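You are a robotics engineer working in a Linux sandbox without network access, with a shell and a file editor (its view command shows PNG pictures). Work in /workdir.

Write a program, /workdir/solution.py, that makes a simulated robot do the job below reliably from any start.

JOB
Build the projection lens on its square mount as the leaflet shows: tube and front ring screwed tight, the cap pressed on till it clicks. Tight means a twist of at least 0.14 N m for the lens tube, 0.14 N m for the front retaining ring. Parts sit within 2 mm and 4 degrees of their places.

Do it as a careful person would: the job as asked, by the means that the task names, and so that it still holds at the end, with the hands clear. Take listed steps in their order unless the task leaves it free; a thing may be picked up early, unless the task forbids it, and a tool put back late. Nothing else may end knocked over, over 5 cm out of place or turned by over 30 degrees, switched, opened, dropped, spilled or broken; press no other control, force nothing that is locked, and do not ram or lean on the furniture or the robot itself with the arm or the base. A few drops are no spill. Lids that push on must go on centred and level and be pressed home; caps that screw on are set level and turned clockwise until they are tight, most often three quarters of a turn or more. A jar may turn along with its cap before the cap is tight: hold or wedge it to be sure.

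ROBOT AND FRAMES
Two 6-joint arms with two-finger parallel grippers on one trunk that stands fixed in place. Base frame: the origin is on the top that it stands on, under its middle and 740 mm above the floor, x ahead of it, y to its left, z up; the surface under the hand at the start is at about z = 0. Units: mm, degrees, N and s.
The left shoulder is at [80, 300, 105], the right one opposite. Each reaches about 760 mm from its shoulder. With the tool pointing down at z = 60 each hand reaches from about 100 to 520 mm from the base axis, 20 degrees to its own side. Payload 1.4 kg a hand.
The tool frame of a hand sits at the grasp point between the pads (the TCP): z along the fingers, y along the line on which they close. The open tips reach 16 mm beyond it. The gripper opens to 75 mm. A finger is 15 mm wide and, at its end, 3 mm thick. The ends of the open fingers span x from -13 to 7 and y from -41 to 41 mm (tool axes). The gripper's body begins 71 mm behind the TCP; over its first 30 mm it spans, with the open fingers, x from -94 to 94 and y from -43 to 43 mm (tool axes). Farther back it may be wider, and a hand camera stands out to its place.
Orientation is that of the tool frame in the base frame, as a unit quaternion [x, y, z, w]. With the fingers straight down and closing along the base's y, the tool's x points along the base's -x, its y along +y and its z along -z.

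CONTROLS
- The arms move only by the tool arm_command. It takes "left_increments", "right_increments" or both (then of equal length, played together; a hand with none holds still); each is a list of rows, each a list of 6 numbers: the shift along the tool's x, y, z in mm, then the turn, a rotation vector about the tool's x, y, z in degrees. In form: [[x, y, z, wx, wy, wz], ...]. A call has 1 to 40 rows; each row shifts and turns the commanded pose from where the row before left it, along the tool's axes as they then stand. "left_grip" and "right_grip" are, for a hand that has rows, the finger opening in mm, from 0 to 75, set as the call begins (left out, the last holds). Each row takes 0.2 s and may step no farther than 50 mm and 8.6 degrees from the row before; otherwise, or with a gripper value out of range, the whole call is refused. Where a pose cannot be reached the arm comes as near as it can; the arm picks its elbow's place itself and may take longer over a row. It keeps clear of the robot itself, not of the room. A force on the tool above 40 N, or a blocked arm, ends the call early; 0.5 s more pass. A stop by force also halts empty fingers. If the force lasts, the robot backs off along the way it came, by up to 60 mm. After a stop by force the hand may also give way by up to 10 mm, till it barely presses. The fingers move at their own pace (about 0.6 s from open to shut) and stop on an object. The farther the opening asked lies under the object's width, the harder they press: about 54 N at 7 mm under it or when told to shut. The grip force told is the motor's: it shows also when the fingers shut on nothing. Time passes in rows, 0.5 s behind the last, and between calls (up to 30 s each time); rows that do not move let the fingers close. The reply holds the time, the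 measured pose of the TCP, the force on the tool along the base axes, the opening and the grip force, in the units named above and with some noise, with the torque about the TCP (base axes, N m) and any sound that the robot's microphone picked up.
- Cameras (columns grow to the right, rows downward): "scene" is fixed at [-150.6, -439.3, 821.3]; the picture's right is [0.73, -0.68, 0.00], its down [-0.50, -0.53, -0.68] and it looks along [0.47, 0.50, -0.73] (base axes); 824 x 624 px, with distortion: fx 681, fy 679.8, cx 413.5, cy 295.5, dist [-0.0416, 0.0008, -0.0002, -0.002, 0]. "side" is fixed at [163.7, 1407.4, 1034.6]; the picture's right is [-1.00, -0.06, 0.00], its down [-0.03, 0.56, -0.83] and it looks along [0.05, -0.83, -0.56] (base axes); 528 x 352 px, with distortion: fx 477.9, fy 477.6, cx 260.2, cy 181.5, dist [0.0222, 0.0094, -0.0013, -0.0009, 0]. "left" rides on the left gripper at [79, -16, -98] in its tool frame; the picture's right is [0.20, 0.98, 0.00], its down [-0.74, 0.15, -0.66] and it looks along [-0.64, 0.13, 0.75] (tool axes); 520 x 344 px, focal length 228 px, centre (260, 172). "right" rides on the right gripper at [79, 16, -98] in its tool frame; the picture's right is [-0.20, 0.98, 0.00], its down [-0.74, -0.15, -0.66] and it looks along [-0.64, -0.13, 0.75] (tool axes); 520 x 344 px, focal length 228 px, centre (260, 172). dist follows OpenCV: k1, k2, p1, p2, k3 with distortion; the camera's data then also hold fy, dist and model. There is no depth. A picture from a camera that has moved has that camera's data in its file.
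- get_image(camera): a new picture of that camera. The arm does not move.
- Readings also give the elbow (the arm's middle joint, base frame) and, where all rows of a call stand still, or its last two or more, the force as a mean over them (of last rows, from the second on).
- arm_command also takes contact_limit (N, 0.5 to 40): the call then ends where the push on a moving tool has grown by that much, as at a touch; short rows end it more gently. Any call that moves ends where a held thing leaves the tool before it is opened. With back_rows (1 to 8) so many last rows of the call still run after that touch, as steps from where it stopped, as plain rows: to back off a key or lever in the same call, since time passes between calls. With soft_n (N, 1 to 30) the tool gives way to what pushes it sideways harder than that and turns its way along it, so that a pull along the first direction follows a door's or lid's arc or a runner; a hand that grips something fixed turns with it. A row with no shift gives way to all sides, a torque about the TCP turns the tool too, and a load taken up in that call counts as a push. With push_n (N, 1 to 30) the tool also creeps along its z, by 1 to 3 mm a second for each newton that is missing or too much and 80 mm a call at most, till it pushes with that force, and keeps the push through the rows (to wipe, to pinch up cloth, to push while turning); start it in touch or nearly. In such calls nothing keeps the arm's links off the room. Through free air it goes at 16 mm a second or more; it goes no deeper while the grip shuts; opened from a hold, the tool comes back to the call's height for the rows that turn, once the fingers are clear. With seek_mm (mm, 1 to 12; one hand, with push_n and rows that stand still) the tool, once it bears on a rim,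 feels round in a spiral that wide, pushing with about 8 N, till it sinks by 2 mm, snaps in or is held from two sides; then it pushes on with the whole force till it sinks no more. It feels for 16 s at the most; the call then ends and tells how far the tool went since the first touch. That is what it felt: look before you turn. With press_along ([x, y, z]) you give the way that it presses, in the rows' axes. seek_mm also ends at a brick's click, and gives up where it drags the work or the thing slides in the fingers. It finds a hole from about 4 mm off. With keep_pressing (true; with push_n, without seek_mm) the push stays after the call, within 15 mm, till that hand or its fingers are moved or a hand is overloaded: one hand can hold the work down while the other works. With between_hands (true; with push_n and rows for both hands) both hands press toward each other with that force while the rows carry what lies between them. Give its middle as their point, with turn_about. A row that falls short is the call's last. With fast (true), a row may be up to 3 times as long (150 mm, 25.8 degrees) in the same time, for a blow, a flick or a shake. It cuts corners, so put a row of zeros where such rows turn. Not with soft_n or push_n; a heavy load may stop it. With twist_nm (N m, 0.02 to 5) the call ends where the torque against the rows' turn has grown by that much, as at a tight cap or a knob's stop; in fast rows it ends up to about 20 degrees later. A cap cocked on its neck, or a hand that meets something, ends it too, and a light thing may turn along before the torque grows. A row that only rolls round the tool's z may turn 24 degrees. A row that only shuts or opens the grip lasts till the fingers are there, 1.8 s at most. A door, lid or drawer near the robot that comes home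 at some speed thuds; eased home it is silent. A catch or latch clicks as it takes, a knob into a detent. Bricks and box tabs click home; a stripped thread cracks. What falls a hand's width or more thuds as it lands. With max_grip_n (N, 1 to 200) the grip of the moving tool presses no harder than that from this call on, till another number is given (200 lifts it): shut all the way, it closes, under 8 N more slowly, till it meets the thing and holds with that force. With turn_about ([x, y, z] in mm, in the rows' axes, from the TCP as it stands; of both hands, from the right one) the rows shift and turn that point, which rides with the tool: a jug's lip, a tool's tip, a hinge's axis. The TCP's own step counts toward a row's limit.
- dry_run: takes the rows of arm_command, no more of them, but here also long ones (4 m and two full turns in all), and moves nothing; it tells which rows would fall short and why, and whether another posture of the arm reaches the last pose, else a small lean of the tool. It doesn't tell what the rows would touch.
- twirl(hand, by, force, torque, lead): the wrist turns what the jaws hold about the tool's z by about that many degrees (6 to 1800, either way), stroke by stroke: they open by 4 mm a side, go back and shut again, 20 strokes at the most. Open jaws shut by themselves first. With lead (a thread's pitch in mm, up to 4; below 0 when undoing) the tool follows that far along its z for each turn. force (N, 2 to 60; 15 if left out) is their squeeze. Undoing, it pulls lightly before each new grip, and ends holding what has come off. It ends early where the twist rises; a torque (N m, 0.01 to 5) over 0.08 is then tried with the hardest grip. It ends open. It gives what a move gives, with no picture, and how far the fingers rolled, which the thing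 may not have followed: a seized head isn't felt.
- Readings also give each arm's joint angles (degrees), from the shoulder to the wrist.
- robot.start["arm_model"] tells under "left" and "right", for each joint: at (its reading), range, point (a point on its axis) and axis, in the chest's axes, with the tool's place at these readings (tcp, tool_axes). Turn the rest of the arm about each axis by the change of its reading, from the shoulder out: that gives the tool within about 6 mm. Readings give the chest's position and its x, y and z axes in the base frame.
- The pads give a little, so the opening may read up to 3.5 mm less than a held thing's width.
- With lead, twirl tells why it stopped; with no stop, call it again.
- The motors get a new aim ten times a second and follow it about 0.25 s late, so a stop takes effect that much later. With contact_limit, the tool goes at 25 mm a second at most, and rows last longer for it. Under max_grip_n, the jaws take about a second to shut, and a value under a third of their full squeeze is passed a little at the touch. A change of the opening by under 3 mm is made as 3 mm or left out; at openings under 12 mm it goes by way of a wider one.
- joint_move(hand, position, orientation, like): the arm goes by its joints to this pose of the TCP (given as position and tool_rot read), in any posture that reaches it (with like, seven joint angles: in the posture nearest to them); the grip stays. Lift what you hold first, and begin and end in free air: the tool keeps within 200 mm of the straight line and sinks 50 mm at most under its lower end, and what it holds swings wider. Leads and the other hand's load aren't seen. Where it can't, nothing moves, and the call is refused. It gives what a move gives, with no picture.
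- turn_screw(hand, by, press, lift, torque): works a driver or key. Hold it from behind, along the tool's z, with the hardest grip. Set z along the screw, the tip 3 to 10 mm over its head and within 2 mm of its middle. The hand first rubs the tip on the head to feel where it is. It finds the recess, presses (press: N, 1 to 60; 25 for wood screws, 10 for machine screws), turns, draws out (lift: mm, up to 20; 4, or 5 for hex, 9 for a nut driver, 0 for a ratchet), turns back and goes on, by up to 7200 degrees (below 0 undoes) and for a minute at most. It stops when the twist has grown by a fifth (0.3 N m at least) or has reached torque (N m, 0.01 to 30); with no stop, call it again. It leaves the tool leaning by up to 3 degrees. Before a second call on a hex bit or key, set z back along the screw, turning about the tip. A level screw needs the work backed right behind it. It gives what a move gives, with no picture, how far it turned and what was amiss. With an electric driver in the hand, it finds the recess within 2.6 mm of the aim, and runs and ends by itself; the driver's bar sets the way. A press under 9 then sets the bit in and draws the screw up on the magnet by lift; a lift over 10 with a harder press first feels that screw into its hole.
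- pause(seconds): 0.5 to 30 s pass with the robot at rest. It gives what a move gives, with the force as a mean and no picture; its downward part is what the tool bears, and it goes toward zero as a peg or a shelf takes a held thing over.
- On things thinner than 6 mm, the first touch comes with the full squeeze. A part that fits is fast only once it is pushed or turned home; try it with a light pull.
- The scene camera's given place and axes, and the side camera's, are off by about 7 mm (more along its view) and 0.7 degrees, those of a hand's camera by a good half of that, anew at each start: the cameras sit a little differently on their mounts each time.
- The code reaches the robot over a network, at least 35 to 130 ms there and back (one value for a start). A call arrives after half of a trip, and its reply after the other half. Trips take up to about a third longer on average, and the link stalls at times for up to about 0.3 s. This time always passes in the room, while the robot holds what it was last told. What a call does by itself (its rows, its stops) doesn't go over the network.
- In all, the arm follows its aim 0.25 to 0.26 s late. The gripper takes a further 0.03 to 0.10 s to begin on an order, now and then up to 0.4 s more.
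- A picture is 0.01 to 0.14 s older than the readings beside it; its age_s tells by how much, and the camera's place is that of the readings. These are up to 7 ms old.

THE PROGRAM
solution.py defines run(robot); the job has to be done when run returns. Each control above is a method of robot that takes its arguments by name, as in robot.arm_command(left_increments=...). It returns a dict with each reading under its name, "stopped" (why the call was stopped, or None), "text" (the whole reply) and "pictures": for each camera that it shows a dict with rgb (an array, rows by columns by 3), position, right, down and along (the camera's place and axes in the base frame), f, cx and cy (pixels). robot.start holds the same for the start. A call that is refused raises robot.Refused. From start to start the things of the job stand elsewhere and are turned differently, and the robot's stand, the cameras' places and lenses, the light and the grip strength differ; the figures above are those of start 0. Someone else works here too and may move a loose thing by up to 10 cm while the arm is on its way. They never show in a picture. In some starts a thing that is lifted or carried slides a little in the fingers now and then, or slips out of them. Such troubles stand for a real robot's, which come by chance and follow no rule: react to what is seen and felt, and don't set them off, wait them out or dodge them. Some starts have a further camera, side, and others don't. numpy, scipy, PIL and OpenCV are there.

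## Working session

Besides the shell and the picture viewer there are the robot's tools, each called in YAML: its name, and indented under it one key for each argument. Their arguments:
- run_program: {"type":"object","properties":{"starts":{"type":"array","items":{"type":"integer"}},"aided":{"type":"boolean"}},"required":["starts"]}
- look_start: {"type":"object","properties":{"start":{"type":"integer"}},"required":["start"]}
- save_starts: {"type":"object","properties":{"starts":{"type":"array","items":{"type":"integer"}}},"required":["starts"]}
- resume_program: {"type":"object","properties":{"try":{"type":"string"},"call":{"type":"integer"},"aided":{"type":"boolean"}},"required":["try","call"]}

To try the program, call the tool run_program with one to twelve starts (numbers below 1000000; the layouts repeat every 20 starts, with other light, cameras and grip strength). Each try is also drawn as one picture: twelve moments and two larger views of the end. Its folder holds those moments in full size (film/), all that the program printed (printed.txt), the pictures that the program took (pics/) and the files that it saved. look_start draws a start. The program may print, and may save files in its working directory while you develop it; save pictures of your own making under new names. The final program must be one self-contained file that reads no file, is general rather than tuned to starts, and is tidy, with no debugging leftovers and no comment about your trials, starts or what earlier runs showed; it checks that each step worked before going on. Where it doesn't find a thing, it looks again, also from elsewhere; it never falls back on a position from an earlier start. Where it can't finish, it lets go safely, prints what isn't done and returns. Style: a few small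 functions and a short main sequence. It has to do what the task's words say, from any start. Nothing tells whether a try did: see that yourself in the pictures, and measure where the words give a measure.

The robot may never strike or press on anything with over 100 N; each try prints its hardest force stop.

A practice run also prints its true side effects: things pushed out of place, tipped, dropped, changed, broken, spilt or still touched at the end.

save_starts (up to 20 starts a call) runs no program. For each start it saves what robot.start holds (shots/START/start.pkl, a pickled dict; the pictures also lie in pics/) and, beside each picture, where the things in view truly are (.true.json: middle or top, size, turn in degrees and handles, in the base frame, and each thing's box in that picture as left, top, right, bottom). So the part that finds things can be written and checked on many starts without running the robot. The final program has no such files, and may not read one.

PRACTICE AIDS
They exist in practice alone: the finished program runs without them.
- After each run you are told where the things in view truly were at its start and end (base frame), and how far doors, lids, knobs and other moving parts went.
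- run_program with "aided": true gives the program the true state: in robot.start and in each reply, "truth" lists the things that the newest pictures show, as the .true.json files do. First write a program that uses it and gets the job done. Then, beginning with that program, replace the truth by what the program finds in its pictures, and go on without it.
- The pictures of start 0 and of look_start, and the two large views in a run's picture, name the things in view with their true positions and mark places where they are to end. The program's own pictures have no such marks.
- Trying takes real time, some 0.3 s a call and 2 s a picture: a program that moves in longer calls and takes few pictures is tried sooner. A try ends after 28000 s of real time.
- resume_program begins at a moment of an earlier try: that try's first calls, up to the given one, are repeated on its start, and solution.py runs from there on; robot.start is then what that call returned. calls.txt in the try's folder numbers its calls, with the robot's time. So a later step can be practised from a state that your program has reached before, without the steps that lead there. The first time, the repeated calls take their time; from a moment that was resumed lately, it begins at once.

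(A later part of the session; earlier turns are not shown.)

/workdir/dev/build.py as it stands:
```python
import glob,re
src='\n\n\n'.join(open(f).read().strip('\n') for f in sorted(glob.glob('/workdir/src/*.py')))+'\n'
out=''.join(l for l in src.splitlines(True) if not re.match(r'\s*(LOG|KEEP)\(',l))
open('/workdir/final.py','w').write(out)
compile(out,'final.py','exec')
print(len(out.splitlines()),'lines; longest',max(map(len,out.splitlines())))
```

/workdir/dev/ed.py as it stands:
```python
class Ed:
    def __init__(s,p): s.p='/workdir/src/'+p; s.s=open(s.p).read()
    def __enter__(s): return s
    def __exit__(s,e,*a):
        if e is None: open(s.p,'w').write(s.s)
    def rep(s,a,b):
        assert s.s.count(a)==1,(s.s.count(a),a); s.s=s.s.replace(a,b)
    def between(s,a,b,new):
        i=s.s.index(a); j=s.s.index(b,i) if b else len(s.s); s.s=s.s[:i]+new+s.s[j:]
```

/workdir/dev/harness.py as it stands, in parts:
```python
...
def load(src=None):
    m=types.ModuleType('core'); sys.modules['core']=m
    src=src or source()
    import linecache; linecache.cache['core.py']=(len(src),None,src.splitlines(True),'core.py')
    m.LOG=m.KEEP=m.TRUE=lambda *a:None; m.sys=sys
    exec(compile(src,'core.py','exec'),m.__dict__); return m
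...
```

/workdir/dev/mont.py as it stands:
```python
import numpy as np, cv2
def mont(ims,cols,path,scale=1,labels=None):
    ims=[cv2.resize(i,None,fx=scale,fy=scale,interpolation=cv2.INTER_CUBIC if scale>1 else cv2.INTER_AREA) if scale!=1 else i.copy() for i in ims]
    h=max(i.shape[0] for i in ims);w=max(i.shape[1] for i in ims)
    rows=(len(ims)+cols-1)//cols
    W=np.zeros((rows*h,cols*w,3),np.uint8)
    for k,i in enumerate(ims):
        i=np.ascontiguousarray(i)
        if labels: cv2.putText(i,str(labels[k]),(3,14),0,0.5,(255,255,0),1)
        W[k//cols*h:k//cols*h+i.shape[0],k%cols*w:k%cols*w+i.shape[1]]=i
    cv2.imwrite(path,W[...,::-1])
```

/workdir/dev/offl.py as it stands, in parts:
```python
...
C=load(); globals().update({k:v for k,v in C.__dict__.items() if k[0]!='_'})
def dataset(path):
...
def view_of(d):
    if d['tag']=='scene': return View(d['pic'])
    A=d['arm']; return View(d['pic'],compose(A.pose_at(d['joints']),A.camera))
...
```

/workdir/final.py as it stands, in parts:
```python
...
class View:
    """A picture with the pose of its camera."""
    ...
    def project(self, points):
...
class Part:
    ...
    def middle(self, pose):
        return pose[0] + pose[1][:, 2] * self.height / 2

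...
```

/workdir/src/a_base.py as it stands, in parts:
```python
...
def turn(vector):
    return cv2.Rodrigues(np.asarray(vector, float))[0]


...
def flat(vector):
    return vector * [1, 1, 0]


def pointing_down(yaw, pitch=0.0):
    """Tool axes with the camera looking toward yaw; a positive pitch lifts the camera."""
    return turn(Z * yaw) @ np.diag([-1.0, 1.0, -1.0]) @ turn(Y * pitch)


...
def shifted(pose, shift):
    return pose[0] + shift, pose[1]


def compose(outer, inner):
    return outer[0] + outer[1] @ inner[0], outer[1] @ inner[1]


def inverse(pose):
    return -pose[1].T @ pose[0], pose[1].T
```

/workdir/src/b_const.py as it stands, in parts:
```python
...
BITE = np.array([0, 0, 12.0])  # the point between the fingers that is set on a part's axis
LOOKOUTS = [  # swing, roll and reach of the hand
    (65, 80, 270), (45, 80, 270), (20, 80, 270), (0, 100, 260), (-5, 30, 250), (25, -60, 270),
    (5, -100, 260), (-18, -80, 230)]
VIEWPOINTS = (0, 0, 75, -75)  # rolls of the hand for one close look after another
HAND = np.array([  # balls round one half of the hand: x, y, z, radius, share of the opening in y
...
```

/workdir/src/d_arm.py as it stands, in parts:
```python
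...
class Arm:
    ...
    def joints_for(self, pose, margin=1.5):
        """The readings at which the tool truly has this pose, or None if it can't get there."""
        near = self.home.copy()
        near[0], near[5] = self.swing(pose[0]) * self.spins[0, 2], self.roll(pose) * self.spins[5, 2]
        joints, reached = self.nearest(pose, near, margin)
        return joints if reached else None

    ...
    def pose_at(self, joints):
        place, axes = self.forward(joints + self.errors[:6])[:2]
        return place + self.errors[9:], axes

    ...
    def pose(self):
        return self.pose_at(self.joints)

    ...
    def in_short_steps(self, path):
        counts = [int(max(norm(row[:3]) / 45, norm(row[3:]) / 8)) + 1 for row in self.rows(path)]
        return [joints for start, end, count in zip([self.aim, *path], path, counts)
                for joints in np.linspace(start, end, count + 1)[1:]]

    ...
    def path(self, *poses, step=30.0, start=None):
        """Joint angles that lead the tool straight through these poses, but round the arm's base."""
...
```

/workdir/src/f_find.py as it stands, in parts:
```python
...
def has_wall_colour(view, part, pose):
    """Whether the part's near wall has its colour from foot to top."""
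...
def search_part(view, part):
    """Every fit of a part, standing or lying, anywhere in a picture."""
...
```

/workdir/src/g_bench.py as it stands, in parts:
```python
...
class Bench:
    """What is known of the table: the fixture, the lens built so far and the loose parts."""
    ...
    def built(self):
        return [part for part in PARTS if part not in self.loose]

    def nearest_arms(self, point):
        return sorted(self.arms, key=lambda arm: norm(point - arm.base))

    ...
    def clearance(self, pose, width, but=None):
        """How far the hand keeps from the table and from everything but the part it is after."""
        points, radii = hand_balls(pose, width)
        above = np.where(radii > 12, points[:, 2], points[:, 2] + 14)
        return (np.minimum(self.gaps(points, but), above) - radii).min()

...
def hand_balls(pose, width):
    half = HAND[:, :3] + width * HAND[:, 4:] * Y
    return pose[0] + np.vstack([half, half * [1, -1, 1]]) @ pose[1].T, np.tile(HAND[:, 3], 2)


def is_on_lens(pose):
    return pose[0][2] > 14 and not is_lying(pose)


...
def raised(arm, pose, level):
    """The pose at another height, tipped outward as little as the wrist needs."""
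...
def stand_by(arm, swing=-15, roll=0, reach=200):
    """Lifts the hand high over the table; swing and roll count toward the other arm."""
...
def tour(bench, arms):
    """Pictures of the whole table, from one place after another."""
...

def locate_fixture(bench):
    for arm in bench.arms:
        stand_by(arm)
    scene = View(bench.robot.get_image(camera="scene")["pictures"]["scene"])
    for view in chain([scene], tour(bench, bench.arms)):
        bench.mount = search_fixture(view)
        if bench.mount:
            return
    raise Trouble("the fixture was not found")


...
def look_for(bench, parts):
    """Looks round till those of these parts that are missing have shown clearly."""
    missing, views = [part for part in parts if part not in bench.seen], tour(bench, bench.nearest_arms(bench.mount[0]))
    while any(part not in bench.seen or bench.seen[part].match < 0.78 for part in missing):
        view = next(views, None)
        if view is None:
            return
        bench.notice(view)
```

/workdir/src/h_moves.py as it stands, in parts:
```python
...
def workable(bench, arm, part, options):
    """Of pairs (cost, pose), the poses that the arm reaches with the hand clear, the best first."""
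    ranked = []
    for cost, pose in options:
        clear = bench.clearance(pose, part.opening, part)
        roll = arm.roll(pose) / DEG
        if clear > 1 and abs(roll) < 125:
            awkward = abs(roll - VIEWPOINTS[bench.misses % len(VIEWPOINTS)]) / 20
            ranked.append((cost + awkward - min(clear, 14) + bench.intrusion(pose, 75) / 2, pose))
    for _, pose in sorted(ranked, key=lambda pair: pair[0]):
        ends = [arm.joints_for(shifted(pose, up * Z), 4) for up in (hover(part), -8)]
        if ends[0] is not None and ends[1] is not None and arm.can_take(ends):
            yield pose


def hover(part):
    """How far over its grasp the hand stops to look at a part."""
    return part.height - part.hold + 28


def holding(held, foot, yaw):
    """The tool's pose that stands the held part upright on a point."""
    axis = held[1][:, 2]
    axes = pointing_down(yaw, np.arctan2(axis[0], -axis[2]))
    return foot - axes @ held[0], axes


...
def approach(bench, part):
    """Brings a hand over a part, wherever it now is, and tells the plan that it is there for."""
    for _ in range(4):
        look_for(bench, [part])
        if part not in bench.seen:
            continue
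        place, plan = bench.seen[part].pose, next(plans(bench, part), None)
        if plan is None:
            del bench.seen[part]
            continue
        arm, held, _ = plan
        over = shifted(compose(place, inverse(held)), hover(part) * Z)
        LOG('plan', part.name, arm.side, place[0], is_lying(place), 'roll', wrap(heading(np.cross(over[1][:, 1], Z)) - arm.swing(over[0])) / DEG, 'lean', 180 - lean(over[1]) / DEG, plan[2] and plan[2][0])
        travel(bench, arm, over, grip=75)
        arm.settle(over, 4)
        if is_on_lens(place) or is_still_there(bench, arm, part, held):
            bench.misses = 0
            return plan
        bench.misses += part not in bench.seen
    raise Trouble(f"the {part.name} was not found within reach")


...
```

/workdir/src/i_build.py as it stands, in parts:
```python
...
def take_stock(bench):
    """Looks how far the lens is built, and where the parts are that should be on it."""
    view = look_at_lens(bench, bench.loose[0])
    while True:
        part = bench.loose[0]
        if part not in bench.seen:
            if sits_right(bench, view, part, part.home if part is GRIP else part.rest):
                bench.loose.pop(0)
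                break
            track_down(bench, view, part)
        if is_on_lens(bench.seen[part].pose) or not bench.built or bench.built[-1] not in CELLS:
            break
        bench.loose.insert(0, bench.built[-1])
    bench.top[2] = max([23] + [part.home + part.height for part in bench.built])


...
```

View /tmp/m.png

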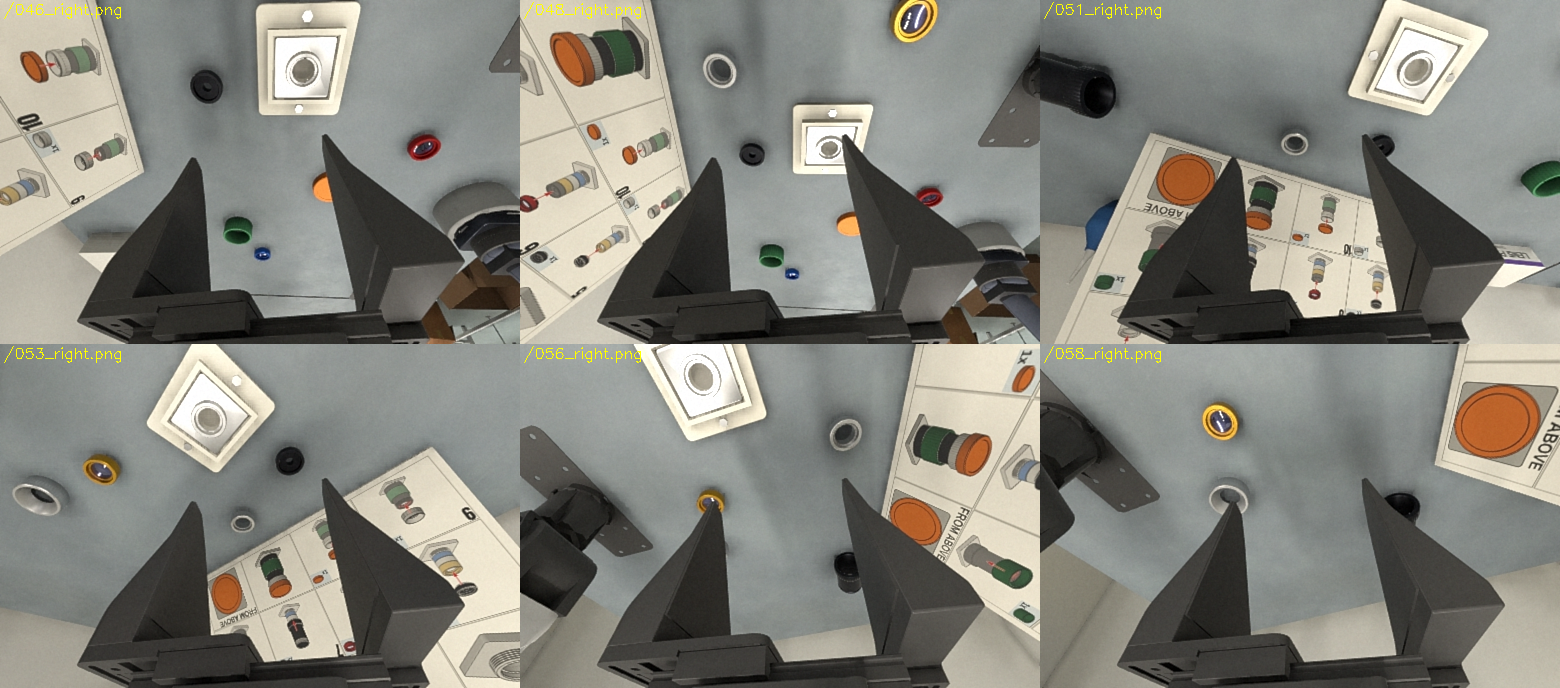

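```bash
cd /workdir && cat > dev/cover.py <<'E'
import sys; sys.path.insert(0,'/workdir/dev')
from offl import *
from PIL import Image
P=pickle.load(open('/workdir/runs/031_start44/data.pkl','rb'))
class R: start=P['start']
B=Bench(R)
def mask(side):
    a=np.array([np.array(Image.open(f).convert('L')) for f in sorted(glob.glob(f'/workdir/runs/031_start44/pics/*{side}.png'))[:14]])
    m=(np.percentile(a,85,axis=0)<75).astype(np.uint8); m[285:,60:470]=1
    m=cv2.morphologyEx(m,cv2.MORPH_CLOSE,np.ones((41,41)))
    return cv2.dilate(m,np.ones((21,21)))
M={s:mask(s) for s in ('left','right')}
xs,ys=np.meshgrid(np.arange(70,590,15),np.arange(-330,420,15))   # ys: inward from the arm's base
ring=np.vstack([arc(42,0,1,10)[0],arc(30,60,1,10)[0],[[0,0,25]]])
def sees(A,look):
    swing,roll,reach=look; inward=-np.sign(A.base[1])*DEG
    goal=A.base+turn(Z*inward*swing)@X*reach,pointing_down(inward*(swing+roll))
    try: goal=raised(A,goal,160)
    except Trouble: return None
    pts,rad=hand_balls(goal,75)
    if (pts[:,0]+rad-.3*pts[:,2]).max()>405 or (np.abs(pts[:,1])+rad)[pts[:,1]*A.base[1]>0].max(initial=0)>512 or (norm(pts[:,:2],axis=1)-rad).min()<110: return None
    v=View(R.start['pictures'][A.side],compose(goal,A.camera))
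    g=np.stack([xs,A.base[1]-np.sign(A.base[1])*ys,0*xs],-1).astype(float)
    u=v.project(g[:,:,None]+ring); ins=np.all((u>8)&(u<[512,336]),-1)
    ui=np.clip(u,0,[519,343]).astype(int); free=ins&(M[A.side][ui[...,1],ui[...,0]]==0)
    return free.all(-1)&(norm(g-flat(v.eye),axis=-1)<1.35*v.eye[2])
r=np.hypot(xs-60,ys); need=(r>130)&(r<540)&(np.hypot(xs,ys-300)>110)&(ys<=330)
def show(L):
    out=[]
    for A in B.arms:
        S=[sees(A,l) for l in L]; c=sum(s.astype(int) for s in S if s is not None)
        print(A.side,'unsafe',[l for l,s in zip(L,S) if s is None],'0:',((c==0)&need).sum(),'1:',((c==1)&need).sum(),'of',need.sum()); out.append(c)
    c=np.minimum(*out)
    print('\n'.join(''.join(str(min(k,9)) if n and k else '#' if n else ' ' for k,n in zip(row,nr)) for row,nr in zip(c.T[::-2],need.T[::-2])))
if __name__=='__main__':
    show(LOOKOUTS)
    cand={}
    for l in product(range(-30,71,10),range(-100,101,20),(200,235,270,300)):
        S=[sees(A,l) for A in B.arms]
        if S[0] is not None and S[1] is not None: cand[l]=np.array([s[need] for s in S]).ravel().astype(int)
    gain=lambda c:np.array([0,1,1.35,1.4])[np.minimum(c,3)].sum()
    for n in (12,):
        L=[]
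        for it in range(4*n):
            if len(L)==n: L.pop(0)
            c=sum([cand[l] for l in L],0*cand[next(iter(cand))]); L.append(max(cand,key=lambda l:gain(c+cand[l])))
        L.sort(key=lambda l:-(l[0]+l[1])); print(L); show(L)
E
python3 dev/cover.py
```

```text
left unsafe [(65, 80, 270)] 0: 490 1: 501 of 1355
right unsafe [(65, 80, 270)] 0: 492 1: 497 of 1355
             ##############11111                  
       ####11#########1112211112221222            
    ####11#11111111#112222222221112222###         
 ##11222211###1111222332222121111122111#####      
#####122222211##22222433321#11111111111######     
#######12222211####1244331##1111##11111#11111     
########11112211#####344211#111###111##111111     
########111111111##112232111211##11##12321111     
##########11111121111232212233334333343322111     
######111111111122122233212244443333333211111     
######11112222222221##21111233111##2222111111     
11111112222333222221112122211#####1111111####     
111111122111111112221122221#11####11#11111111     
#11111###########12221 322111111#1#######1111     
#################           111122##########1     
###############               12221##########     
##############                 112211##           
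##############                 1111#1             
[(30, 80, 270), (20, 80, 270), (30, 40, 235), (20, 40, 270), (60, -40, 235), (50, -40, 200), (-10, -20, 300), (-20, -20, 300), (-20, -20, 235), (-20, -40, 270), (20, -80, 300), (-20, -40, 200)]
left unsafe [] 0: 54 1: 440 of 1355
right unsafe [] 0: 44 1: 448 of 1355
             1111##111111223111#                  
       #11111#111111233122222222211111            
    1121111111#22222233222321333221112111         
 #111112211111232223333223322233232211222111      
##21122221#11222333343332331223232112222221##     
#1122322221112222333442342112223223343221111#     
111122222222222223533333322122323333322222211     
111222222223211223234332133343323332112222111     
112211222222334333223111122344244333333332222     
122222222223544432221111112144344443443311111     
222222333333343333211121112222233331222222222     
111111122222#3331121111332222#222222211111222     
222222222322222111122222333223322232221122223     
1111222222222122211112 2223233442333333222112     
22222222222222222           12222111111121111     
#11111122111111               222221111111111     
##111111111111                 112211##           
##1111111111##                 ###112             
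```

```bash
cd /workdir && cat > /tmp/a.py <<'E'
import sys; sys.path.insert(0,'/workdir/dev')
from cover import *
cand={}
need&=xs>95
for l in product(range(-30,71,5),range(-100,101,10),(200,235,270,300)):
    S=[sees(A,l) for A in B.arms]
    if S[0] is not None and S[1] is not None: cand[l]=np.array([s[need] for s in S]).ravel().astype(int)
K=list(cand); Mx=np.array([cand[k] for k in K]); val=np.array([0,1,1.3,1.34])
res=[]
rng=np.random.default_rng(0)
for rep in range(6):
    L=list(rng.integers(len(K),size=13))
    for it in range(13*5):
        L.pop(0); c=Mx[L].sum(0); L.append(int(np.argmax(val[np.minimum(c+Mx,3)].sum(1))))
    res.append((val[np.minimum(Mx[L].sum(0),3)].sum(),L))
L=[K[i] for i in max(res)[1]]; L.sort(key=lambda l:-(l[0]+l[1])); print(L); show(L)
good={};bad=[]
for p in sorted(glob.glob('/workdir/runs/022_*/data.pkl')):
    b,D,T=dataset(p); v=view_of([d for d in D if d['tag']=='scene'][0]); m=flat(np.array(T['square lens mount']['centre']))
    for P in PARTS:
        for ft in search_part(v,P):
            if ft.match<.68 or norm(flat(P.middle(ft.pose))-m)<45: continue
            e=norm(flat(P.middle(ft.pose)-T[P.name]['centre']))
            if e<30: good.setdefault(P.name,set()).add(p)
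            else: bad.append((P.name,round(ft.match,2),ft.pose[0].round()))
print({k:len(v) for k,v in good.items()},bad)
E
time python3 /tmp/a.py
```

```text
[(25, 100, 270), (25, 80, 235), (15, 90, 300), (20, 50, 270), (30, 30, 200), (0, 50, 235), (70, -50, 200), (-15, -20, 300), (-25, -20, 200), (-15, -40, 300), (-15, -60, 300), (-15, -80, 300), (-15, -100, 270)]
left unsafe [] 0: 18 1: 304 of 1314
right unsafe [] 0: 14 1: 303 of 1314
             11111111#1111111111                  
       2221122222311121121111211111111            
    111222212332234222222211211111121111#         
 ##12211112222222242233333231222331222222111      
112222233222222222222233322323322233222122211     
#2222322233233222212123222232322232212222222#     
111223332211344232212222233323212222222222111     
112222222222233665321221223333343323444443221     
222333333333234454112222222223443323333333211     
222222132223333543233222211223323222233221111     
2222222112333434343321122#2234433333333311122     
121122333333233223122221122243332124444322222     
122222222222232232112222112333222223332212222     
#122222222222232221221 2213341131122221112211     
11232222222223211           34322222221221122     
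111112222221211               232212222111222     
11111122111111                 1111####           
                                                  
{'blue lens cell': 9, 'spacer ring': 7, 'aperture stop': 9, 'red lens cell': 9, 'ribbed grip ring': 7, 'front retaining ring': 10, 'orange dust cap': 9, 'gold lens cell': 7, 'lens tube': 4} [('lens tube', 0.95, array([ 244., -341.,   25.]))]
real	0m41.086s
user	0m37.201s
sys	0m3.521s
```

```bash
cd /workdir && cat > /tmp/e.py <<'E'
import sys; sys.path.insert(0,'/workdir/dev')
from ed import Ed
with Ed('b_const.py') as e:
    e.between('LOOKOUTS = ','VIEWPOINTS','''LOOKOUTS = [  # swing, roll and reach of the hand; together they show all of the table that it reaches
    (25, 100, 270), (15, 90, 300), (25, 80, 235), (20, 50, 270), (0, 50, 235), (30, 30, 200), (70, -50, 200),
    (-25, -20, 200), (-15, -20, 300), (-15, -40, 300), (-15, -60, 300), (-15, -80, 300), (-15, -100, 270)]
''')
with Ed('g_bench.py') as e:
    e.between('def locate_fixture','        bench.mount = search_fixture','''def overview(bench):
    """The fixed camera's picture, with the hands out of the way."""
    for arm in bench.arms:
        stand_by(arm)
    yield View(bench.robot.get_image(camera="scene")["pictures"]["scene"])


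def locate_fixture(bench):
    for view in chain(overview(bench), tour(bench, bench.arms)):
''')
    e.rep('''    missing, views = [part for part in parts if part not in bench.seen], tour(bench, bench.nearest_arms(bench.mount[0]))
''','''    missing = [part for part in parts if part not in bench.seen]
    views = chain(tour(bench, bench.nearest_arms(bench.mount[0])), overview(bench))
''')
with Ed('h_moves.py') as e:
    e.rep('''def holding(held''','''def viewpoint(bench, arm, part, grasp):
    """Where the hand stops to look at a part: over its grasp, and backed off if the camera hangs low."""
    over = shifted(grasp, hover(part) * Z)
    back = shifted(over, -1.2 * hover(part) * flat(grasp[1][:, 2]))
    if grasp[1][2, 0] < 0 and arm.joints_for(back, 4) is not None and bench.clearance(back, 75) > 5:
        return back
    return over


def holding(held''')
    e.rep("over = shifted(compose(place, inverse(held)), hover(part) * Z)","over = viewpoint(bench, arm, part, compose(place, inverse(held)))")
    e.rep("VIEWPOINTS[bench.misses % len(VIEWPOINTS)]","ROLLS[bench.misses % len(ROLLS)]")
with Ed('b_const.py') as e:
    e.rep("VIEWPOINTS = (0, 0, 75, -75)  # rolls of the hand for","ROLLS = (0, 0, 75, -75)  # of the hand, for")
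with Ed('i_build.py') as e:
    e.rep('''    if part not in bench.seen:
        bench.seen[part] = Fit((bench''','''    if part not in bench.seen and fit.match > 0.45 and has_wall_colour(view, part, fit.pose):
        bench.seen[part] = Fit((bench''')
    e.rep('''        if is_on_lens(bench.seen[part].pose) or not bench.built or bench.built[-1] not in CELLS:
            break
''','''        perched = part in bench.seen and is_on_lens(bench.seen[part].pose)
        if perched or not bench.built or bench.built[-1] not in CELLS:
            break
''')
E
python3 /tmp/e.py; cat > dev/leaf.py <<'E'
import sys; sys.path.insert(0,'/workdir/dev')
from offl import *
import json
def truth(s):
    T={}
    for f in glob.glob(f'/workdir/shots/{s}/pics/*.true.json'):
        for t in json.load(open(f))['things']: T[t['name']]=t
    return T
def follow(A,path,grip=None,**o):
    for j in A.in_short_steps(path): A.trace.append(A.pose_at(j))
    A.aim=A.joints=path[-1]
C.Arm.follow=follow; C.Arm.look=lambda A:None
for s in range(20):
    class R: start=pickle.load(open(f'/workdir/shots/{s}/start.pkl','rb'))
    B=Bench(R); T=truth(s); L=T['lens leaflet']; m=np.array(T['square lens mount']['centre'])
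    if s==0: print(L)
    o=[]
    for A in B.arms: A.trace=[]; stand_by(A); A.trace=[]
    list(tour(B,B.arms)); list(tour(B,B.arms))
    for A in B.arms:
        pts,rad=map(np.concatenate,zip(*[hand_balls(p,75) for p in A.trace]))
        loc=(pts-flat(np.array(L['centre'])))@turn(Z*(L['yaw']+90)*DEG); w,d,h=L['size']; w,d=max(w,d),min(w,d)
        front=-d/2*(1-np.minimum(loc[:,2],h)/h)
        gap=np.sqrt(np.maximum(front-loc[:,0],0)**2+np.maximum(np.abs(loc[:,1])-w/2,0)**2+np.maximum(loc[:,2]-h,0)**2)-rad
        o.append((round(gap.min()),round((pts[:,1]-rad).min()-(m[1]-685)),round((norm(pts[:,:2],axis=1)-rad).min())))
    print(s,m[:2],o)
E
python3 dev/leaf.py
```

```text
{'name': 'lens leaflet', 'centre': [627.0, 60.0, 133.0], 'size': [420.0, 193.0, 265.0], 'yaw': -97.0, 'tilt': 0, 'foot_top_z': [0.0, 265.0], 'box': [0, 153, 226, 344]}
0 [330.  40.] [(209, 668, 118), (175, 152, 117)]
1 [330.  40.] [(168, 668, 117), (190, 152, 117)]
2 [ 230. -160.] [(70, 868, 118), (69, 352, 117)]
3 [ 280. -160.] [(194, 868, 118), (103, 352, 117)]
4 [ 280. -210.] [(276, 918, 117), (72, 402, 117)]
5 [ 330. -110.] [(196, 817, 117), (151, 302, 118)]
6 [ 330. -160.] [(205, 868, 118), (168, 352, 117)]
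7 [ 330. -110.] [(210, 818, 118), (142, 302, 117)]
8 [330.  40.] [(204, 667, 117), (173, 152, 118)]
9 [330.  40.] [(185, 667, 117), (177, 152, 118)]
10 [330.  40.] [(157, 667, 117), (182, 152, 118)]
11 [330.  40.] [(170, 667, 117), (214, 152, 118)]
12 [330. 140.] [(127, 568, 118), (216, 52, 118)]
13 [330. -60.] [(175, 768, 117), (194, 252, 117)]
14 [330.  40.] [(161, 668, 118), (187, 152, 117)]
15 [330.  40.] [(190, 668, 118), (176, 152, 118)]
16 [230. -60.] [(155, 767, 117), (37, 252, 118)]
17 [330. -60.] [(203, 768, 117), (158, 252, 117)]
18 [280. -10.] [(93, 718, 118), (158, 202, 117)]
19 [ 280. -160.] [(199, 868, 117), (84, 352, 117)]
```

```bash
cd /workdir && ls && cat dev/runner.py && wc -l src/*.py && cat dev/sum.sh
```

```text
dev
final.py
pics
runs
shots
solution.py
src
start0
import sys; sys.path.insert(0,'/workdir/dev')
from harness import *
def run(robot):
    src=source(); open('core.py','w').write(src)
    C=load(src); rb=hook(C,robot,())
    try: C.run(rb)
    except Exception: rb.log(traceback.format_exc()); print('EXC')
    rb.log('END'); rb.save()
   65 src/a_base.py
   21 src/b_const.py
  156 src/c_view.py
  248 src/d_arm.py
  152 src/e_parts.py
   73 src/f_find.py
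  188 src/g_bench.py
  212 src/h_moves.py
  258 src/i_build.py
 1373 total
#!/bin/bash
# one line per event worth a look
for d in /workdir/runs/$1_*; do echo "== $(basename $d) $(tail -1 $d/log.txt | cut -c1-60)"; grep -e TROUBLE -e SLID -e 'NOT SEATED' -e gone -e STOPPED -e Error -e 'Trouble' -e '^\[.*\]     T' $d/log.txt | grep -v 'torque grew' | cut -c1-${2:-170}; done
```

```bash
cd /workdir && python3 dev/build.py && sed -n 1,460p final.py
```

```text
1346 lines; longest 118
"""Builds the projection lens on its square mount, step by step as the leaflet shows.

All lengths are in mm. A pose is a pair (position, rotation matrix) in the base frame. The pose
of a part is the middle of its foot, with its own z along its axis.
"""
from contextlib import suppress
from copy import copy
from dataclasses import dataclass
from functools import wraps
from itertools import chain, islice, product

import cv2
import numpy as np
from scipy.spatial.transform import Rotation

X, Y, Z = np.eye(3)
DEG = np.pi / 180
norm = np.linalg.norm


class Trouble(Exception):
    """A step did not work."""


def turn(vector):
    return cv2.Rodrigues(np.asarray(vector, float))[0]


def turn_between(start, end):
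    return Rotation.from_matrix(end @ start.T).as_rotvec()


def heading(vector):
    return np.arctan2(vector[1], vector[0])


def wrap(angle):
    return (angle + np.pi) % (2 * np.pi) - np.pi


def flat(vector):
    return vector * [1, 1, 0]


def pointing_down(yaw, pitch=0.0):
    """Tool axes with the camera looking toward yaw; a positive pitch lifts the camera."""
    return turn(Z * yaw) @ np.diag([-1.0, 1.0, -1.0]) @ turn(Y * pitch)


def lean(axes):
    return np.arccos(np.clip(axes[2, 2], -1, 1))


def shifted(pose, shift):
    return pose[0] + shift, pose[1]


def compose(outer, inner):
    return outer[0] + outer[1] @ inner[0], outer[1] @ inner[1]


def inverse(pose):
    return -pose[1].T @ pose[0], pose[1].T


BRIGHT = np.ones(3, np.float32) / 3
PLATE = np.array([45.35, 52.43, 8.0])  # half length, half width and height of the fixture's plate
AROUND = np.array([0 * X] + [turn(Z * way * DEG) @ X for way in range(0, 360, 60)])
GRID_STEP = 2.5
GRID = np.stack(np.meshgrid(np.arange(30, 620, GRID_STEP), np.arange(-680, 680, GRID_STEP), [0.0]), -1)[:, :, 0]
EDGE_NOISE = 0.5  # px
TIGHT = 0.33  # N m over the twist of a free thread; 0.14 is asked, and the rest allows for the reading's errors
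JOINTS = [0, 1, 3, 4, 5, 6]
FINGER_TIP = np.array([6.7, 2.0, 16.0])
SHAKE = np.array([0.9, 1.2, -1.2, 1.8, 1.2, 1.5]) * DEG
BITE = np.array([0, 0, 12.0])  # the point between the fingers that is set on a part's axis
LOOKOUTS = [  # swing, roll and reach of the hand; together they show all of the table that it reaches
    (25, 100, 270), (15, 90, 300), (25, 80, 235), (20, 50, 270), (0, 50, 235), (30, 30, 200), (70, -50, 200),
    (-25, -20, 200), (-15, -20, 300), (-15, -40, 300), (-15, -60, 300), (-15, -80, 300), (-15, -100, 270)]
ROLLS = (0, 0, 75, -75)  # of the hand, for one close look after another
HAND = np.array([  # balls round one half of the hand: x, y, z, radius, share of the opening in y
    [-3, 2, 10, 6, 0.5], [-12, 6, -15, 12, 0.5], [-25, 12, -38, 18, 0.5], [-25, 15, -58, 18, 0.5],
    [-55, 15, -58, 18, 0.5], [-80, 15, -62, 16, 0.5], [-82, 35, -72, 14, 0], [-18, 35, -72, 14, 0],
    [-44, 0, -110, 30, 0], [-44, 0, -168, 72, 0], [84, 16, -105, 20, 0]])


# ---------------------------------------------------------------- pictures

class View:
    """A picture with the pose of its camera."""

    def __init__(self, picture, pose=None):
        self.rgb = cv2.GaussianBlur(picture["rgb"].astype(np.float32), (0, 0), 0.7)
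        self.grey = np.median(self.rgb[::8, ::8], (0, 1))
        self.eye, self.axes = pose or camera_pose(picture)
        self.focal = np.array([picture["f"], picture.get("fy", picture["f"])])
        self.centre = np.array([picture["cx"], picture["cy"]]) - 0.5
        self.dist = picture.get("dist")

    def moved(self, pose):
        """The same picture with its camera's pose given anew."""
        view = copy(self)
        view.eye, view.axes = pose
        return view

    def project(self, points):
        local = (points - self.eye) @ self.axes
        spot = np.clip(local[..., :2] / np.maximum(local[..., 2:], 1e-3), -1.5, 1.5)
        if self.dist is not None:
            k1, k2, p1, p2, k3 = self.dist
            x, y = spot[..., 0], spot[..., 1]
            r = x * x + y * y
            gain = 1 + r * (k1 + r * (k2 + r * k3))
            spot = np.stack([x * gain + 2 * p1 * x * y + p2 * (r + 2 * x * x),
                             y * gain + 2 * p2 * x * y + p1 * (r + 2 * y * y)], -1)
        return spot * self.focal + self.centre

    def inside(self, pixels):
        return np.all((pixels > 2) & (pixels < np.array(self.rgb.shape[1::-1]) - 3), -1)

    def read(self, pixels):
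        """The colours at an array of pixels of shape (n, m, 2)."""
        return cv2.remap(self.rgb, pixels.astype(np.float32), None, cv2.INTER_CUBIC,
                         borderMode=cv2.BORDER_REPLICATE)

    def colour(self, points):
        return np.median(self.read(self.project(points)[None])[0], 0).clip(0) + 10

    def plan(self, level):
        """The picture laid flat on the table's grid at a height, and where it holds."""
        pixels = self.project(GRID + level * Z)
        steep = norm(GRID - flat(self.eye), axis=-1) < 1.7 * self.eye[2]
        return self.read(pixels), self.inside(pixels) & steep


def camera_pose(picture):
    axes = np.array([picture["right"], picture["down"], picture["along"]]).T
    return np.array(picture["position"], float), Rotation.from_matrix(axes).as_matrix()


def find_edges(view, points, tangents, outward, shade, reach):
    """Near each point of an outline, where the shade drops on the way out; with no shade, any change."""
    pixels = view.project(points)
    normals = (view.project(points + 0.1 * tangents) - pixels)[:, ::-1] * [1, -1]
    normals /= norm(normals, axis=1, keepdims=True) + 1e-9
    normals *= np.sign(np.sum(normals * (view.project(points + 0.1 * outward) - pixels), 1))[:, None]
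    steps = np.arange(-reach - 1, reach + 1.01, 0.5)
    profile = view.read(pixels[:, None] + steps[:, None] * normals[:, None])
    change, steps = profile[:, :-2] - profile[:, 2:], steps[2:-2]
    drop = change @ shade if shade.any() else 0.6 * norm(change, axis=-1)
    before, here, after = drop[:, :-2], drop[:, 1:-1], drop[:, 2:]
    peaks = np.maximum(here, 0) * (here > before) * (here >= after)
    at = np.arange(len(points)), np.argmax(peaks * np.exp(-0.5 * (steps / reach) ** 2), 1)
    bend = np.minimum(before[at] - 2 * here[at] + after[at], -1e-6)
    shift = steps[at[1]] + np.clip(0.25 * (before[at] - after[at]) / bend, -0.5, 0.5)
    return normals, shift, peaks[at] * view.inside(pixels)


@dataclass
class Fit:
    pose: tuple
    information: np.ndarray
    match: float


def track(view, shape, pose, spread, reaches=(6, 4, 3, 2, 2, 1.5)):
    """Moves a pose till the shape's outline lies on the edges of the picture.

    spread is how far the pose may be off: three shifts and three turns, along the base axes.
    """
    prior, moved = np.diag(1 / np.square(spread)), np.zeros(6)
    for reach in reaches:
        points, tangents, outward = edges_at(view, shape, pose)
        normals, shift, strength = find_edges(view, points, tangents, outward, shape.shade, reach)
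        pixels = view.project(points)
        slope = np.stack([np.sum((view.project(points + 0.1 * axis) - pixels) * normals, 1) * 10
                          for axis in (X, Y, Z)], 1)
        slope = np.hstack([slope, np.cross(points - pose[0], slope)])
        clear = np.clip(strength / max(4.0, 0.4 * np.percentile(strength, 70)), 0, 1) ** 2
        step = np.zeros(6)
        for scale in reach * np.array([1, 0.5, 0.3, 0.22, 0.22]):
            weight = clear / (1 + ((shift - slope @ step) / scale) ** 2) ** 2 / EDGE_NOISE ** 2
            information = slope.T @ (slope * weight[:, None])
            step = np.linalg.solve(information + prior, slope.T @ (weight * shift) - prior @ moved)
        moved += step
        pose = pose[0] + step[:3], turn(step[3:]) @ pose[1]
    return Fit(pose, information, float(np.mean(clear * (np.abs(shift - slope @ step) < 0.7))))


def best(fits):
    return max(fits, key=lambda fit: fit.match, default=None)


def edges_at(view, shape, pose):
    points, tangents, outward = shape.outline(pose[1].T @ (view.eye - pose[0]))
    return pose[0] + points @ pose[1].T, tangents @ pose[1].T, outward @ pose[1].T


def slide(view, shape, poses, slack):
    """These poses, each slid over the table by up to slack to where it fits best; the best first."""
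    steps = np.arange(-slack, slack + 1, 1.5)
    shifts = np.stack(np.meshgrid(steps, steps, [0.0]), -1).reshape(-1, 1, 3)
    tries = []
    for pose in poses:
        points, _, outward = edges_at(view, shape, pose)
        inner, outer = (view.read(view.project(shifts + points + way * outward)) @ shape.shade
                        for way in (-1.7, 2.0))
        scores = np.clip(inner - outer, -10, 40).mean(1)
        tries.append((scores.max(), shifted(pose, shifts[scores.argmax(), 0])))
    return [pose for _, pose in sorted(tries, key=lambda pair: -pair[0])]


def likely_spots(view, inner, outer, shade, count):
    """The places on the table where a level ring of points stands out most from the one round it."""
    plan, seen = view.plan(inner[0, 2])
    kernel = np.zeros((61, 61), np.float32)
    for points, sign in ((inner, 1), (outer, -1)):
        cells = np.rint(points / GRID_STEP).astype(int) + 30
        np.add.at(kernel, (cells[:, 1], cells[:, 0]), sign / len(points))
    scores = cv2.GaussianBlur(cv2.filter2D(plan @ shade, -1, kernel), (0, 0), 0.7) * seen
    peaks = (scores == cv2.dilate(scores, np.ones((13, 13)))) & (scores > 4)
    order = np.argsort(-scores[peaks])[:count]
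    return list(zip(scores[peaks][order], GRID[peaks][order]))


def finger_tip(view, guess):
    """The pixel of the dark finger's point near a guess, or None if its backdrop isn't plain."""
    corner = guess.astype(int) - [25, 22]
    patch = view.rgb[corner[1]:corner[1] + 50, corner[0]:corner[0] + 50] @ BRIGHT
    patch = cv2.resize(patch, None, fx=4, fy=4, interpolation=cv2.INTER_CUBIC)
    level = (np.percentile(patch[-30:], 12) + np.median(patch[:80])) / 2
    labels = cv2.connectedComponents((patch < level).astype(np.uint8))[1]
    rows, columns = np.nonzero(labels == 1 + np.argmax(np.bincount(labels[-1], minlength=2)[1:]))
    if len(rows) == 0 or rows.min() < 16:
        return None
    top, middle = rows.min(), columns[rows < rows.min() + 6].mean()
    around = patch[top - 16:top - 8, max(0, int(middle) - 20):int(middle) + 20]
    if np.ptp(around) > 0.25 * level or abs(around.mean() / np.median(patch[:80]) - 1) > 0.2:
        return None
    return corner + np.array([middle + 0.5, top]) / 4 - 0.5


# ---------------------------------------------------------------- arms

class Arm:
    """One arm, moved and read in true poses.

    Its readings are off by a zero error in each joint, and its camera sits a little off its
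    stated place. Both are learnt from pictures of the fixture and of the finger tips.
    """

    def __init__(self, robot, side):
        self.robot, self.side = robot, side
        model, chest = robot.start["arm_model"][side], np.array(robot.start["chest position"])
        self.home = np.radians(model["at"])[JOINTS]
        self.limits = np.radians(model["range"])[JOINTS].T
        self.limits[0, 2] = 18 * DEG  # a straighter elbow steers badly
        self.points = np.array(model["point"])[JOINTS] + chest
        self.spins = np.array(model["axis"])[JOINTS]
        self.spins /= norm(self.spins, axis=1, keepdims=True)
        self.tool = (np.array(model["tcp"]) + chest,
                     Rotation.from_matrix(np.array(model["tool_axes"]).T).as_matrix())
        self.base = flat(self.points[0])
        self.errors = np.zeros(12)  # joint zeros, camera turn, base shift
        self.doubt = np.diag(np.square([1.6 * DEG] * 6 + [0.25 * DEG] * 3 + [15, 15, 1.5]))
        self.load = None  # the part in the hand and its pose in the tool frame
        self.heard_snap = False
        self.take(robot.start)
        self.aim = self.joints.copy()
        self.stated_camera = compose(inverse(self.forward(self.joints)[:2]),
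                                     camera_pose(robot.start["pictures"][side]))
        self.camera_shifts = []
        self.learn_camera(robot.start["pictures"][side])

    def forward(self, joints):
        """The tool's pose, and the point and axis of each joint."""
        pose, points, spins = (np.zeros(3), np.eye(3)), [], []
        for point, spin, angle in zip(self.points, self.spins, joints - self.home):
            points.append(pose[0] + pose[1] @ point)
            spins.append(pose[1] @ spin)
            axes = turn(spin * angle)
            pose = compose(pose, (point - axes @ point, axes))
        return *compose(pose, self.tool), np.array(points), np.array(spins)

    def solve(self, pose, joints, rounds=30):
        """The joint angles for a pose, and how far they miss it."""
        for _ in range(rounds):
            place, axes, points, spins = self.forward(joints)
            miss = np.r_[pose[0] - place, 200 * turn_between(axes, pose[1])]
            if norm(miss) < 0.02:
                break
            slope = np.hstack([np.cross(spins, place - points), 200 * spins])
            step = np.linalg.solve(slope @ slope.T + 20 * np.eye(6), slope @ miss)
            joints = joints + step * min(1, 0.5 / np.abs(step).max())
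        return joints, norm(miss)

    def nearest(self, pose, near, margin=1.5):
        """The readings at which the tool truly comes nearest to a pose, and whether it gets there."""
        joints, miss = self.solve((pose[0] - self.errors[9:], pose[1]), near + self.errors[:6])
        joints = joints - self.errors[:6]
        allowed = np.clip(joints, self.limits[0] + margin * DEG, self.limits[1] - margin * DEG)
        return allowed, miss < 0.5 and np.array_equal(allowed, joints)

    def joints_for(self, pose, margin=1.5):
        """The readings at which the tool truly has this pose, or None if it can't get there."""
        near = self.home.copy()
        near[0], near[5] = self.swing(pose[0]) * self.spins[0, 2], self.roll(pose) * self.spins[5, 2]
        joints, reached = self.nearest(pose, near, margin)
        return joints if reached else None

    def reach(self, pose):
        joints = self.joints_for(pose)
        if joints is None:
            raise Trouble("a pose is out of reach")
        return joints

    def roll(self, pose):
        return wrap(heading(np.cross(pose[1][:, 1], Z)) - self.swing(pose[0]))

    def swing(self, point):
        return heading(point - self.base)

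    def pose_at(self, joints):
        place, axes = self.forward(joints + self.errors[:6])[:2]
        return place + self.errors[9:], axes

    @property
    def pose(self):
        return self.pose_at(self.joints)

    @property
    def camera(self):
        """The camera's pose in the tool frame."""
        shift = np.median(self.camera_shifts, 0) if self.camera_shifts else 0
        axes = turn(self.errors[6:9])
        return FINGER_TIP * [1, 0, 1] + axes @ (self.stated_camera[0] + shift - FINGER_TIP * [1, 0, 1]), \
            axes @ self.stated_camera[1]

    @property
    def twist(self):
        return self.reply[self.side + "_torque"][2]

    def holds(self, part):
        return abs(self.width - part.thickness) < 3.5

    def take(self, reply):
        read = (np.array(reply[self.side + "_position"]),
                Rotation.from_quat(reply[self.side + "_tool_rot"]).as_matrix())
        self.joints = self.solve(read, np.radians(reply[self.side + "_joint angles"])[JOINTS])[0]
        self.width = reply[self.side + "_width"]
        self.reply = reply

    def rows(self, path):
        """The rows that lead the command through a list of joint angles."""
        poses = [self.forward(joints)[:2] for joints in [self.aim, *path]]
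        steps = [compose(inverse(a), b) for a, b in zip(poses, poses[1:])]
        return [[*map(float, shift), *map(float, turn_between(np.eye(3), axes) / DEG)]
                for shift, axes in steps]

    def in_short_steps(self, path):
        counts = [int(max(norm(row[:3]) / 45, norm(row[3:]) / 8)) + 1 for row in self.rows(path)]
        return [joints for start, end, count in zip([self.aim, *path], path, counts)
                for joints in np.linspace(start, end, count + 1)[1:]]

    def can_take(self, path):
        """Whether the robot's own body leaves room for these postures."""
        return "every row is in reach" in self.robot.dry_run(**{self.side + "_increments": self.rows(path)})["text"]

    def follow(self, path, grip=None, **options):
        """Plays a path, till its end or till the twist asked for is reached."""
        path = self.in_short_steps(path)
        if grip is not None:
            options[self.side + "_grip"] = float(grip)
        for first in range(0, len(path), 40):
            piece = path[first:first + 40]
            try:
                self.take(self.robot.arm_command(**{self.side + "_increments": self.rows(piece)}, **options))
            except self.robot.Refused as refusal:
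                raise Trouble(f"a move was refused ({refusal})") from refusal
            self.heard_snap |= "snap" in self.reply["text"]
            stopped = self.reply["stopped"]
            self.aim = self.joints.copy() if stopped or "out of reach" in self.reply["text"] else piece[-1]
            if stopped and "torque grew" in stopped:
                return
            if stopped:
                raise Trouble(stopped)

    def path(self, *poses, step=30.0, start=None):
        """Joint angles that lead the tool straight through these poses, but round the arm's base."""
        joints, path = self.aim if start is None else start, []
        for pose in poses:
            last, goal = self.pose_at(joints), self.reach(pose)
            least = min(220, *(norm(flat(end[0] - self.base)) for end in (last, pose)))
            count = int(max(norm(pose[0] - last[0]) / step, norm(goal - joints) / (7 * DEG))) + 1
            for share in np.arange(1, count + 1) / count:
                place = last[0] + share * (pose[0] - last[0])
                place += flat(place - self.base) * max(0, least / norm(flat(place - self.base)) - 1)
                blend = joints + share * (goal - joints)
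                near, axes = self.pose_at(blend)
                path.append(self.nearest((place, turn(Z * (self.swing(place) - self.swing(near))) @ axes), blend)[0])
            joints = goal
        return path

    def go(self, *poses, step=30.0, **options):
        self.follow(self.path(*poses, step=step), **options)

    def start_afresh(self):
        """Counts the next moves from where the tool has come to hang in free air."""
        self.aim = self.joints.copy()

    def shake(self, joints, size=1.0):
        """A dying shake about these joint angles: it leaves no joint held off by friction."""
        return [joints + SHAKE * size * (-1) ** k * (1 - k / 20) for k in range(21)]

    def settle(self, pose, within=1.0, grip=None):
        """Brings the tool to rest at a pose in free air."""
        for _ in range(3):
            path = self.path(pose)
            self.follow(path + self.shake(path[-1]), grip)
            self.start_afresh()
            if norm((self.pose[0] - pose[0]) * [1, 1, 0.5]) < within:
                break

    def descend(self, pose, step=3.0, press=0.0, free=0.0):
        """Creeps straight down to a pose, steering back onto the line after each step.

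        Less than free above the pose, where something may guide it, it steers only when it is
        well off. With press, it leans on what it meets by aiming that much deeper, and eases off
        again. Tells how high it came to rest.
        """
        depth, lead = self.pose[0][2] - pose[0][2], np.zeros(6)
        for _ in range(40):
            height, off = self.pose[0][2] - pose[0][2], norm(flat(self.pose[0] - pose[0]))
            if depth <= -(press or 8) or height - depth > 12 or (not press and height < 0.5):
                break
            if off > 12:
                raise Trouble("the hand is pushed aside")
            if height > free or off > 1.3:
                lead += 0.6 * (self.nearest(shifted(pose, height * Z), self.joints)[0] - self.joints)
            depth -= step if press else min(max(step, height / 2), height)
            self.follow([np.clip(self.nearest(shifted(pose, depth * Z), self.joints)[0] + lead, *self.limits)])
        height = self.pose[0][2] - pose[0][2]
        if press:
            self.ease()
        return height

    def ease(self):
        """Takes the strain off whatever the tool leans on."""
        self.follow([self.joints.copy()])

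    def grip(self, width, force=None):
        options = {} if force is None else {"max_grip_n": force}
        self.follow([self.aim], width, **options)

    def look(self):
        picture = self.robot.get_image(camera=self.side)["pictures"][self.side]
        if self.width > 45:
            self.learn_camera(picture)
        return View(picture, compose(self.pose, self.camera))
```

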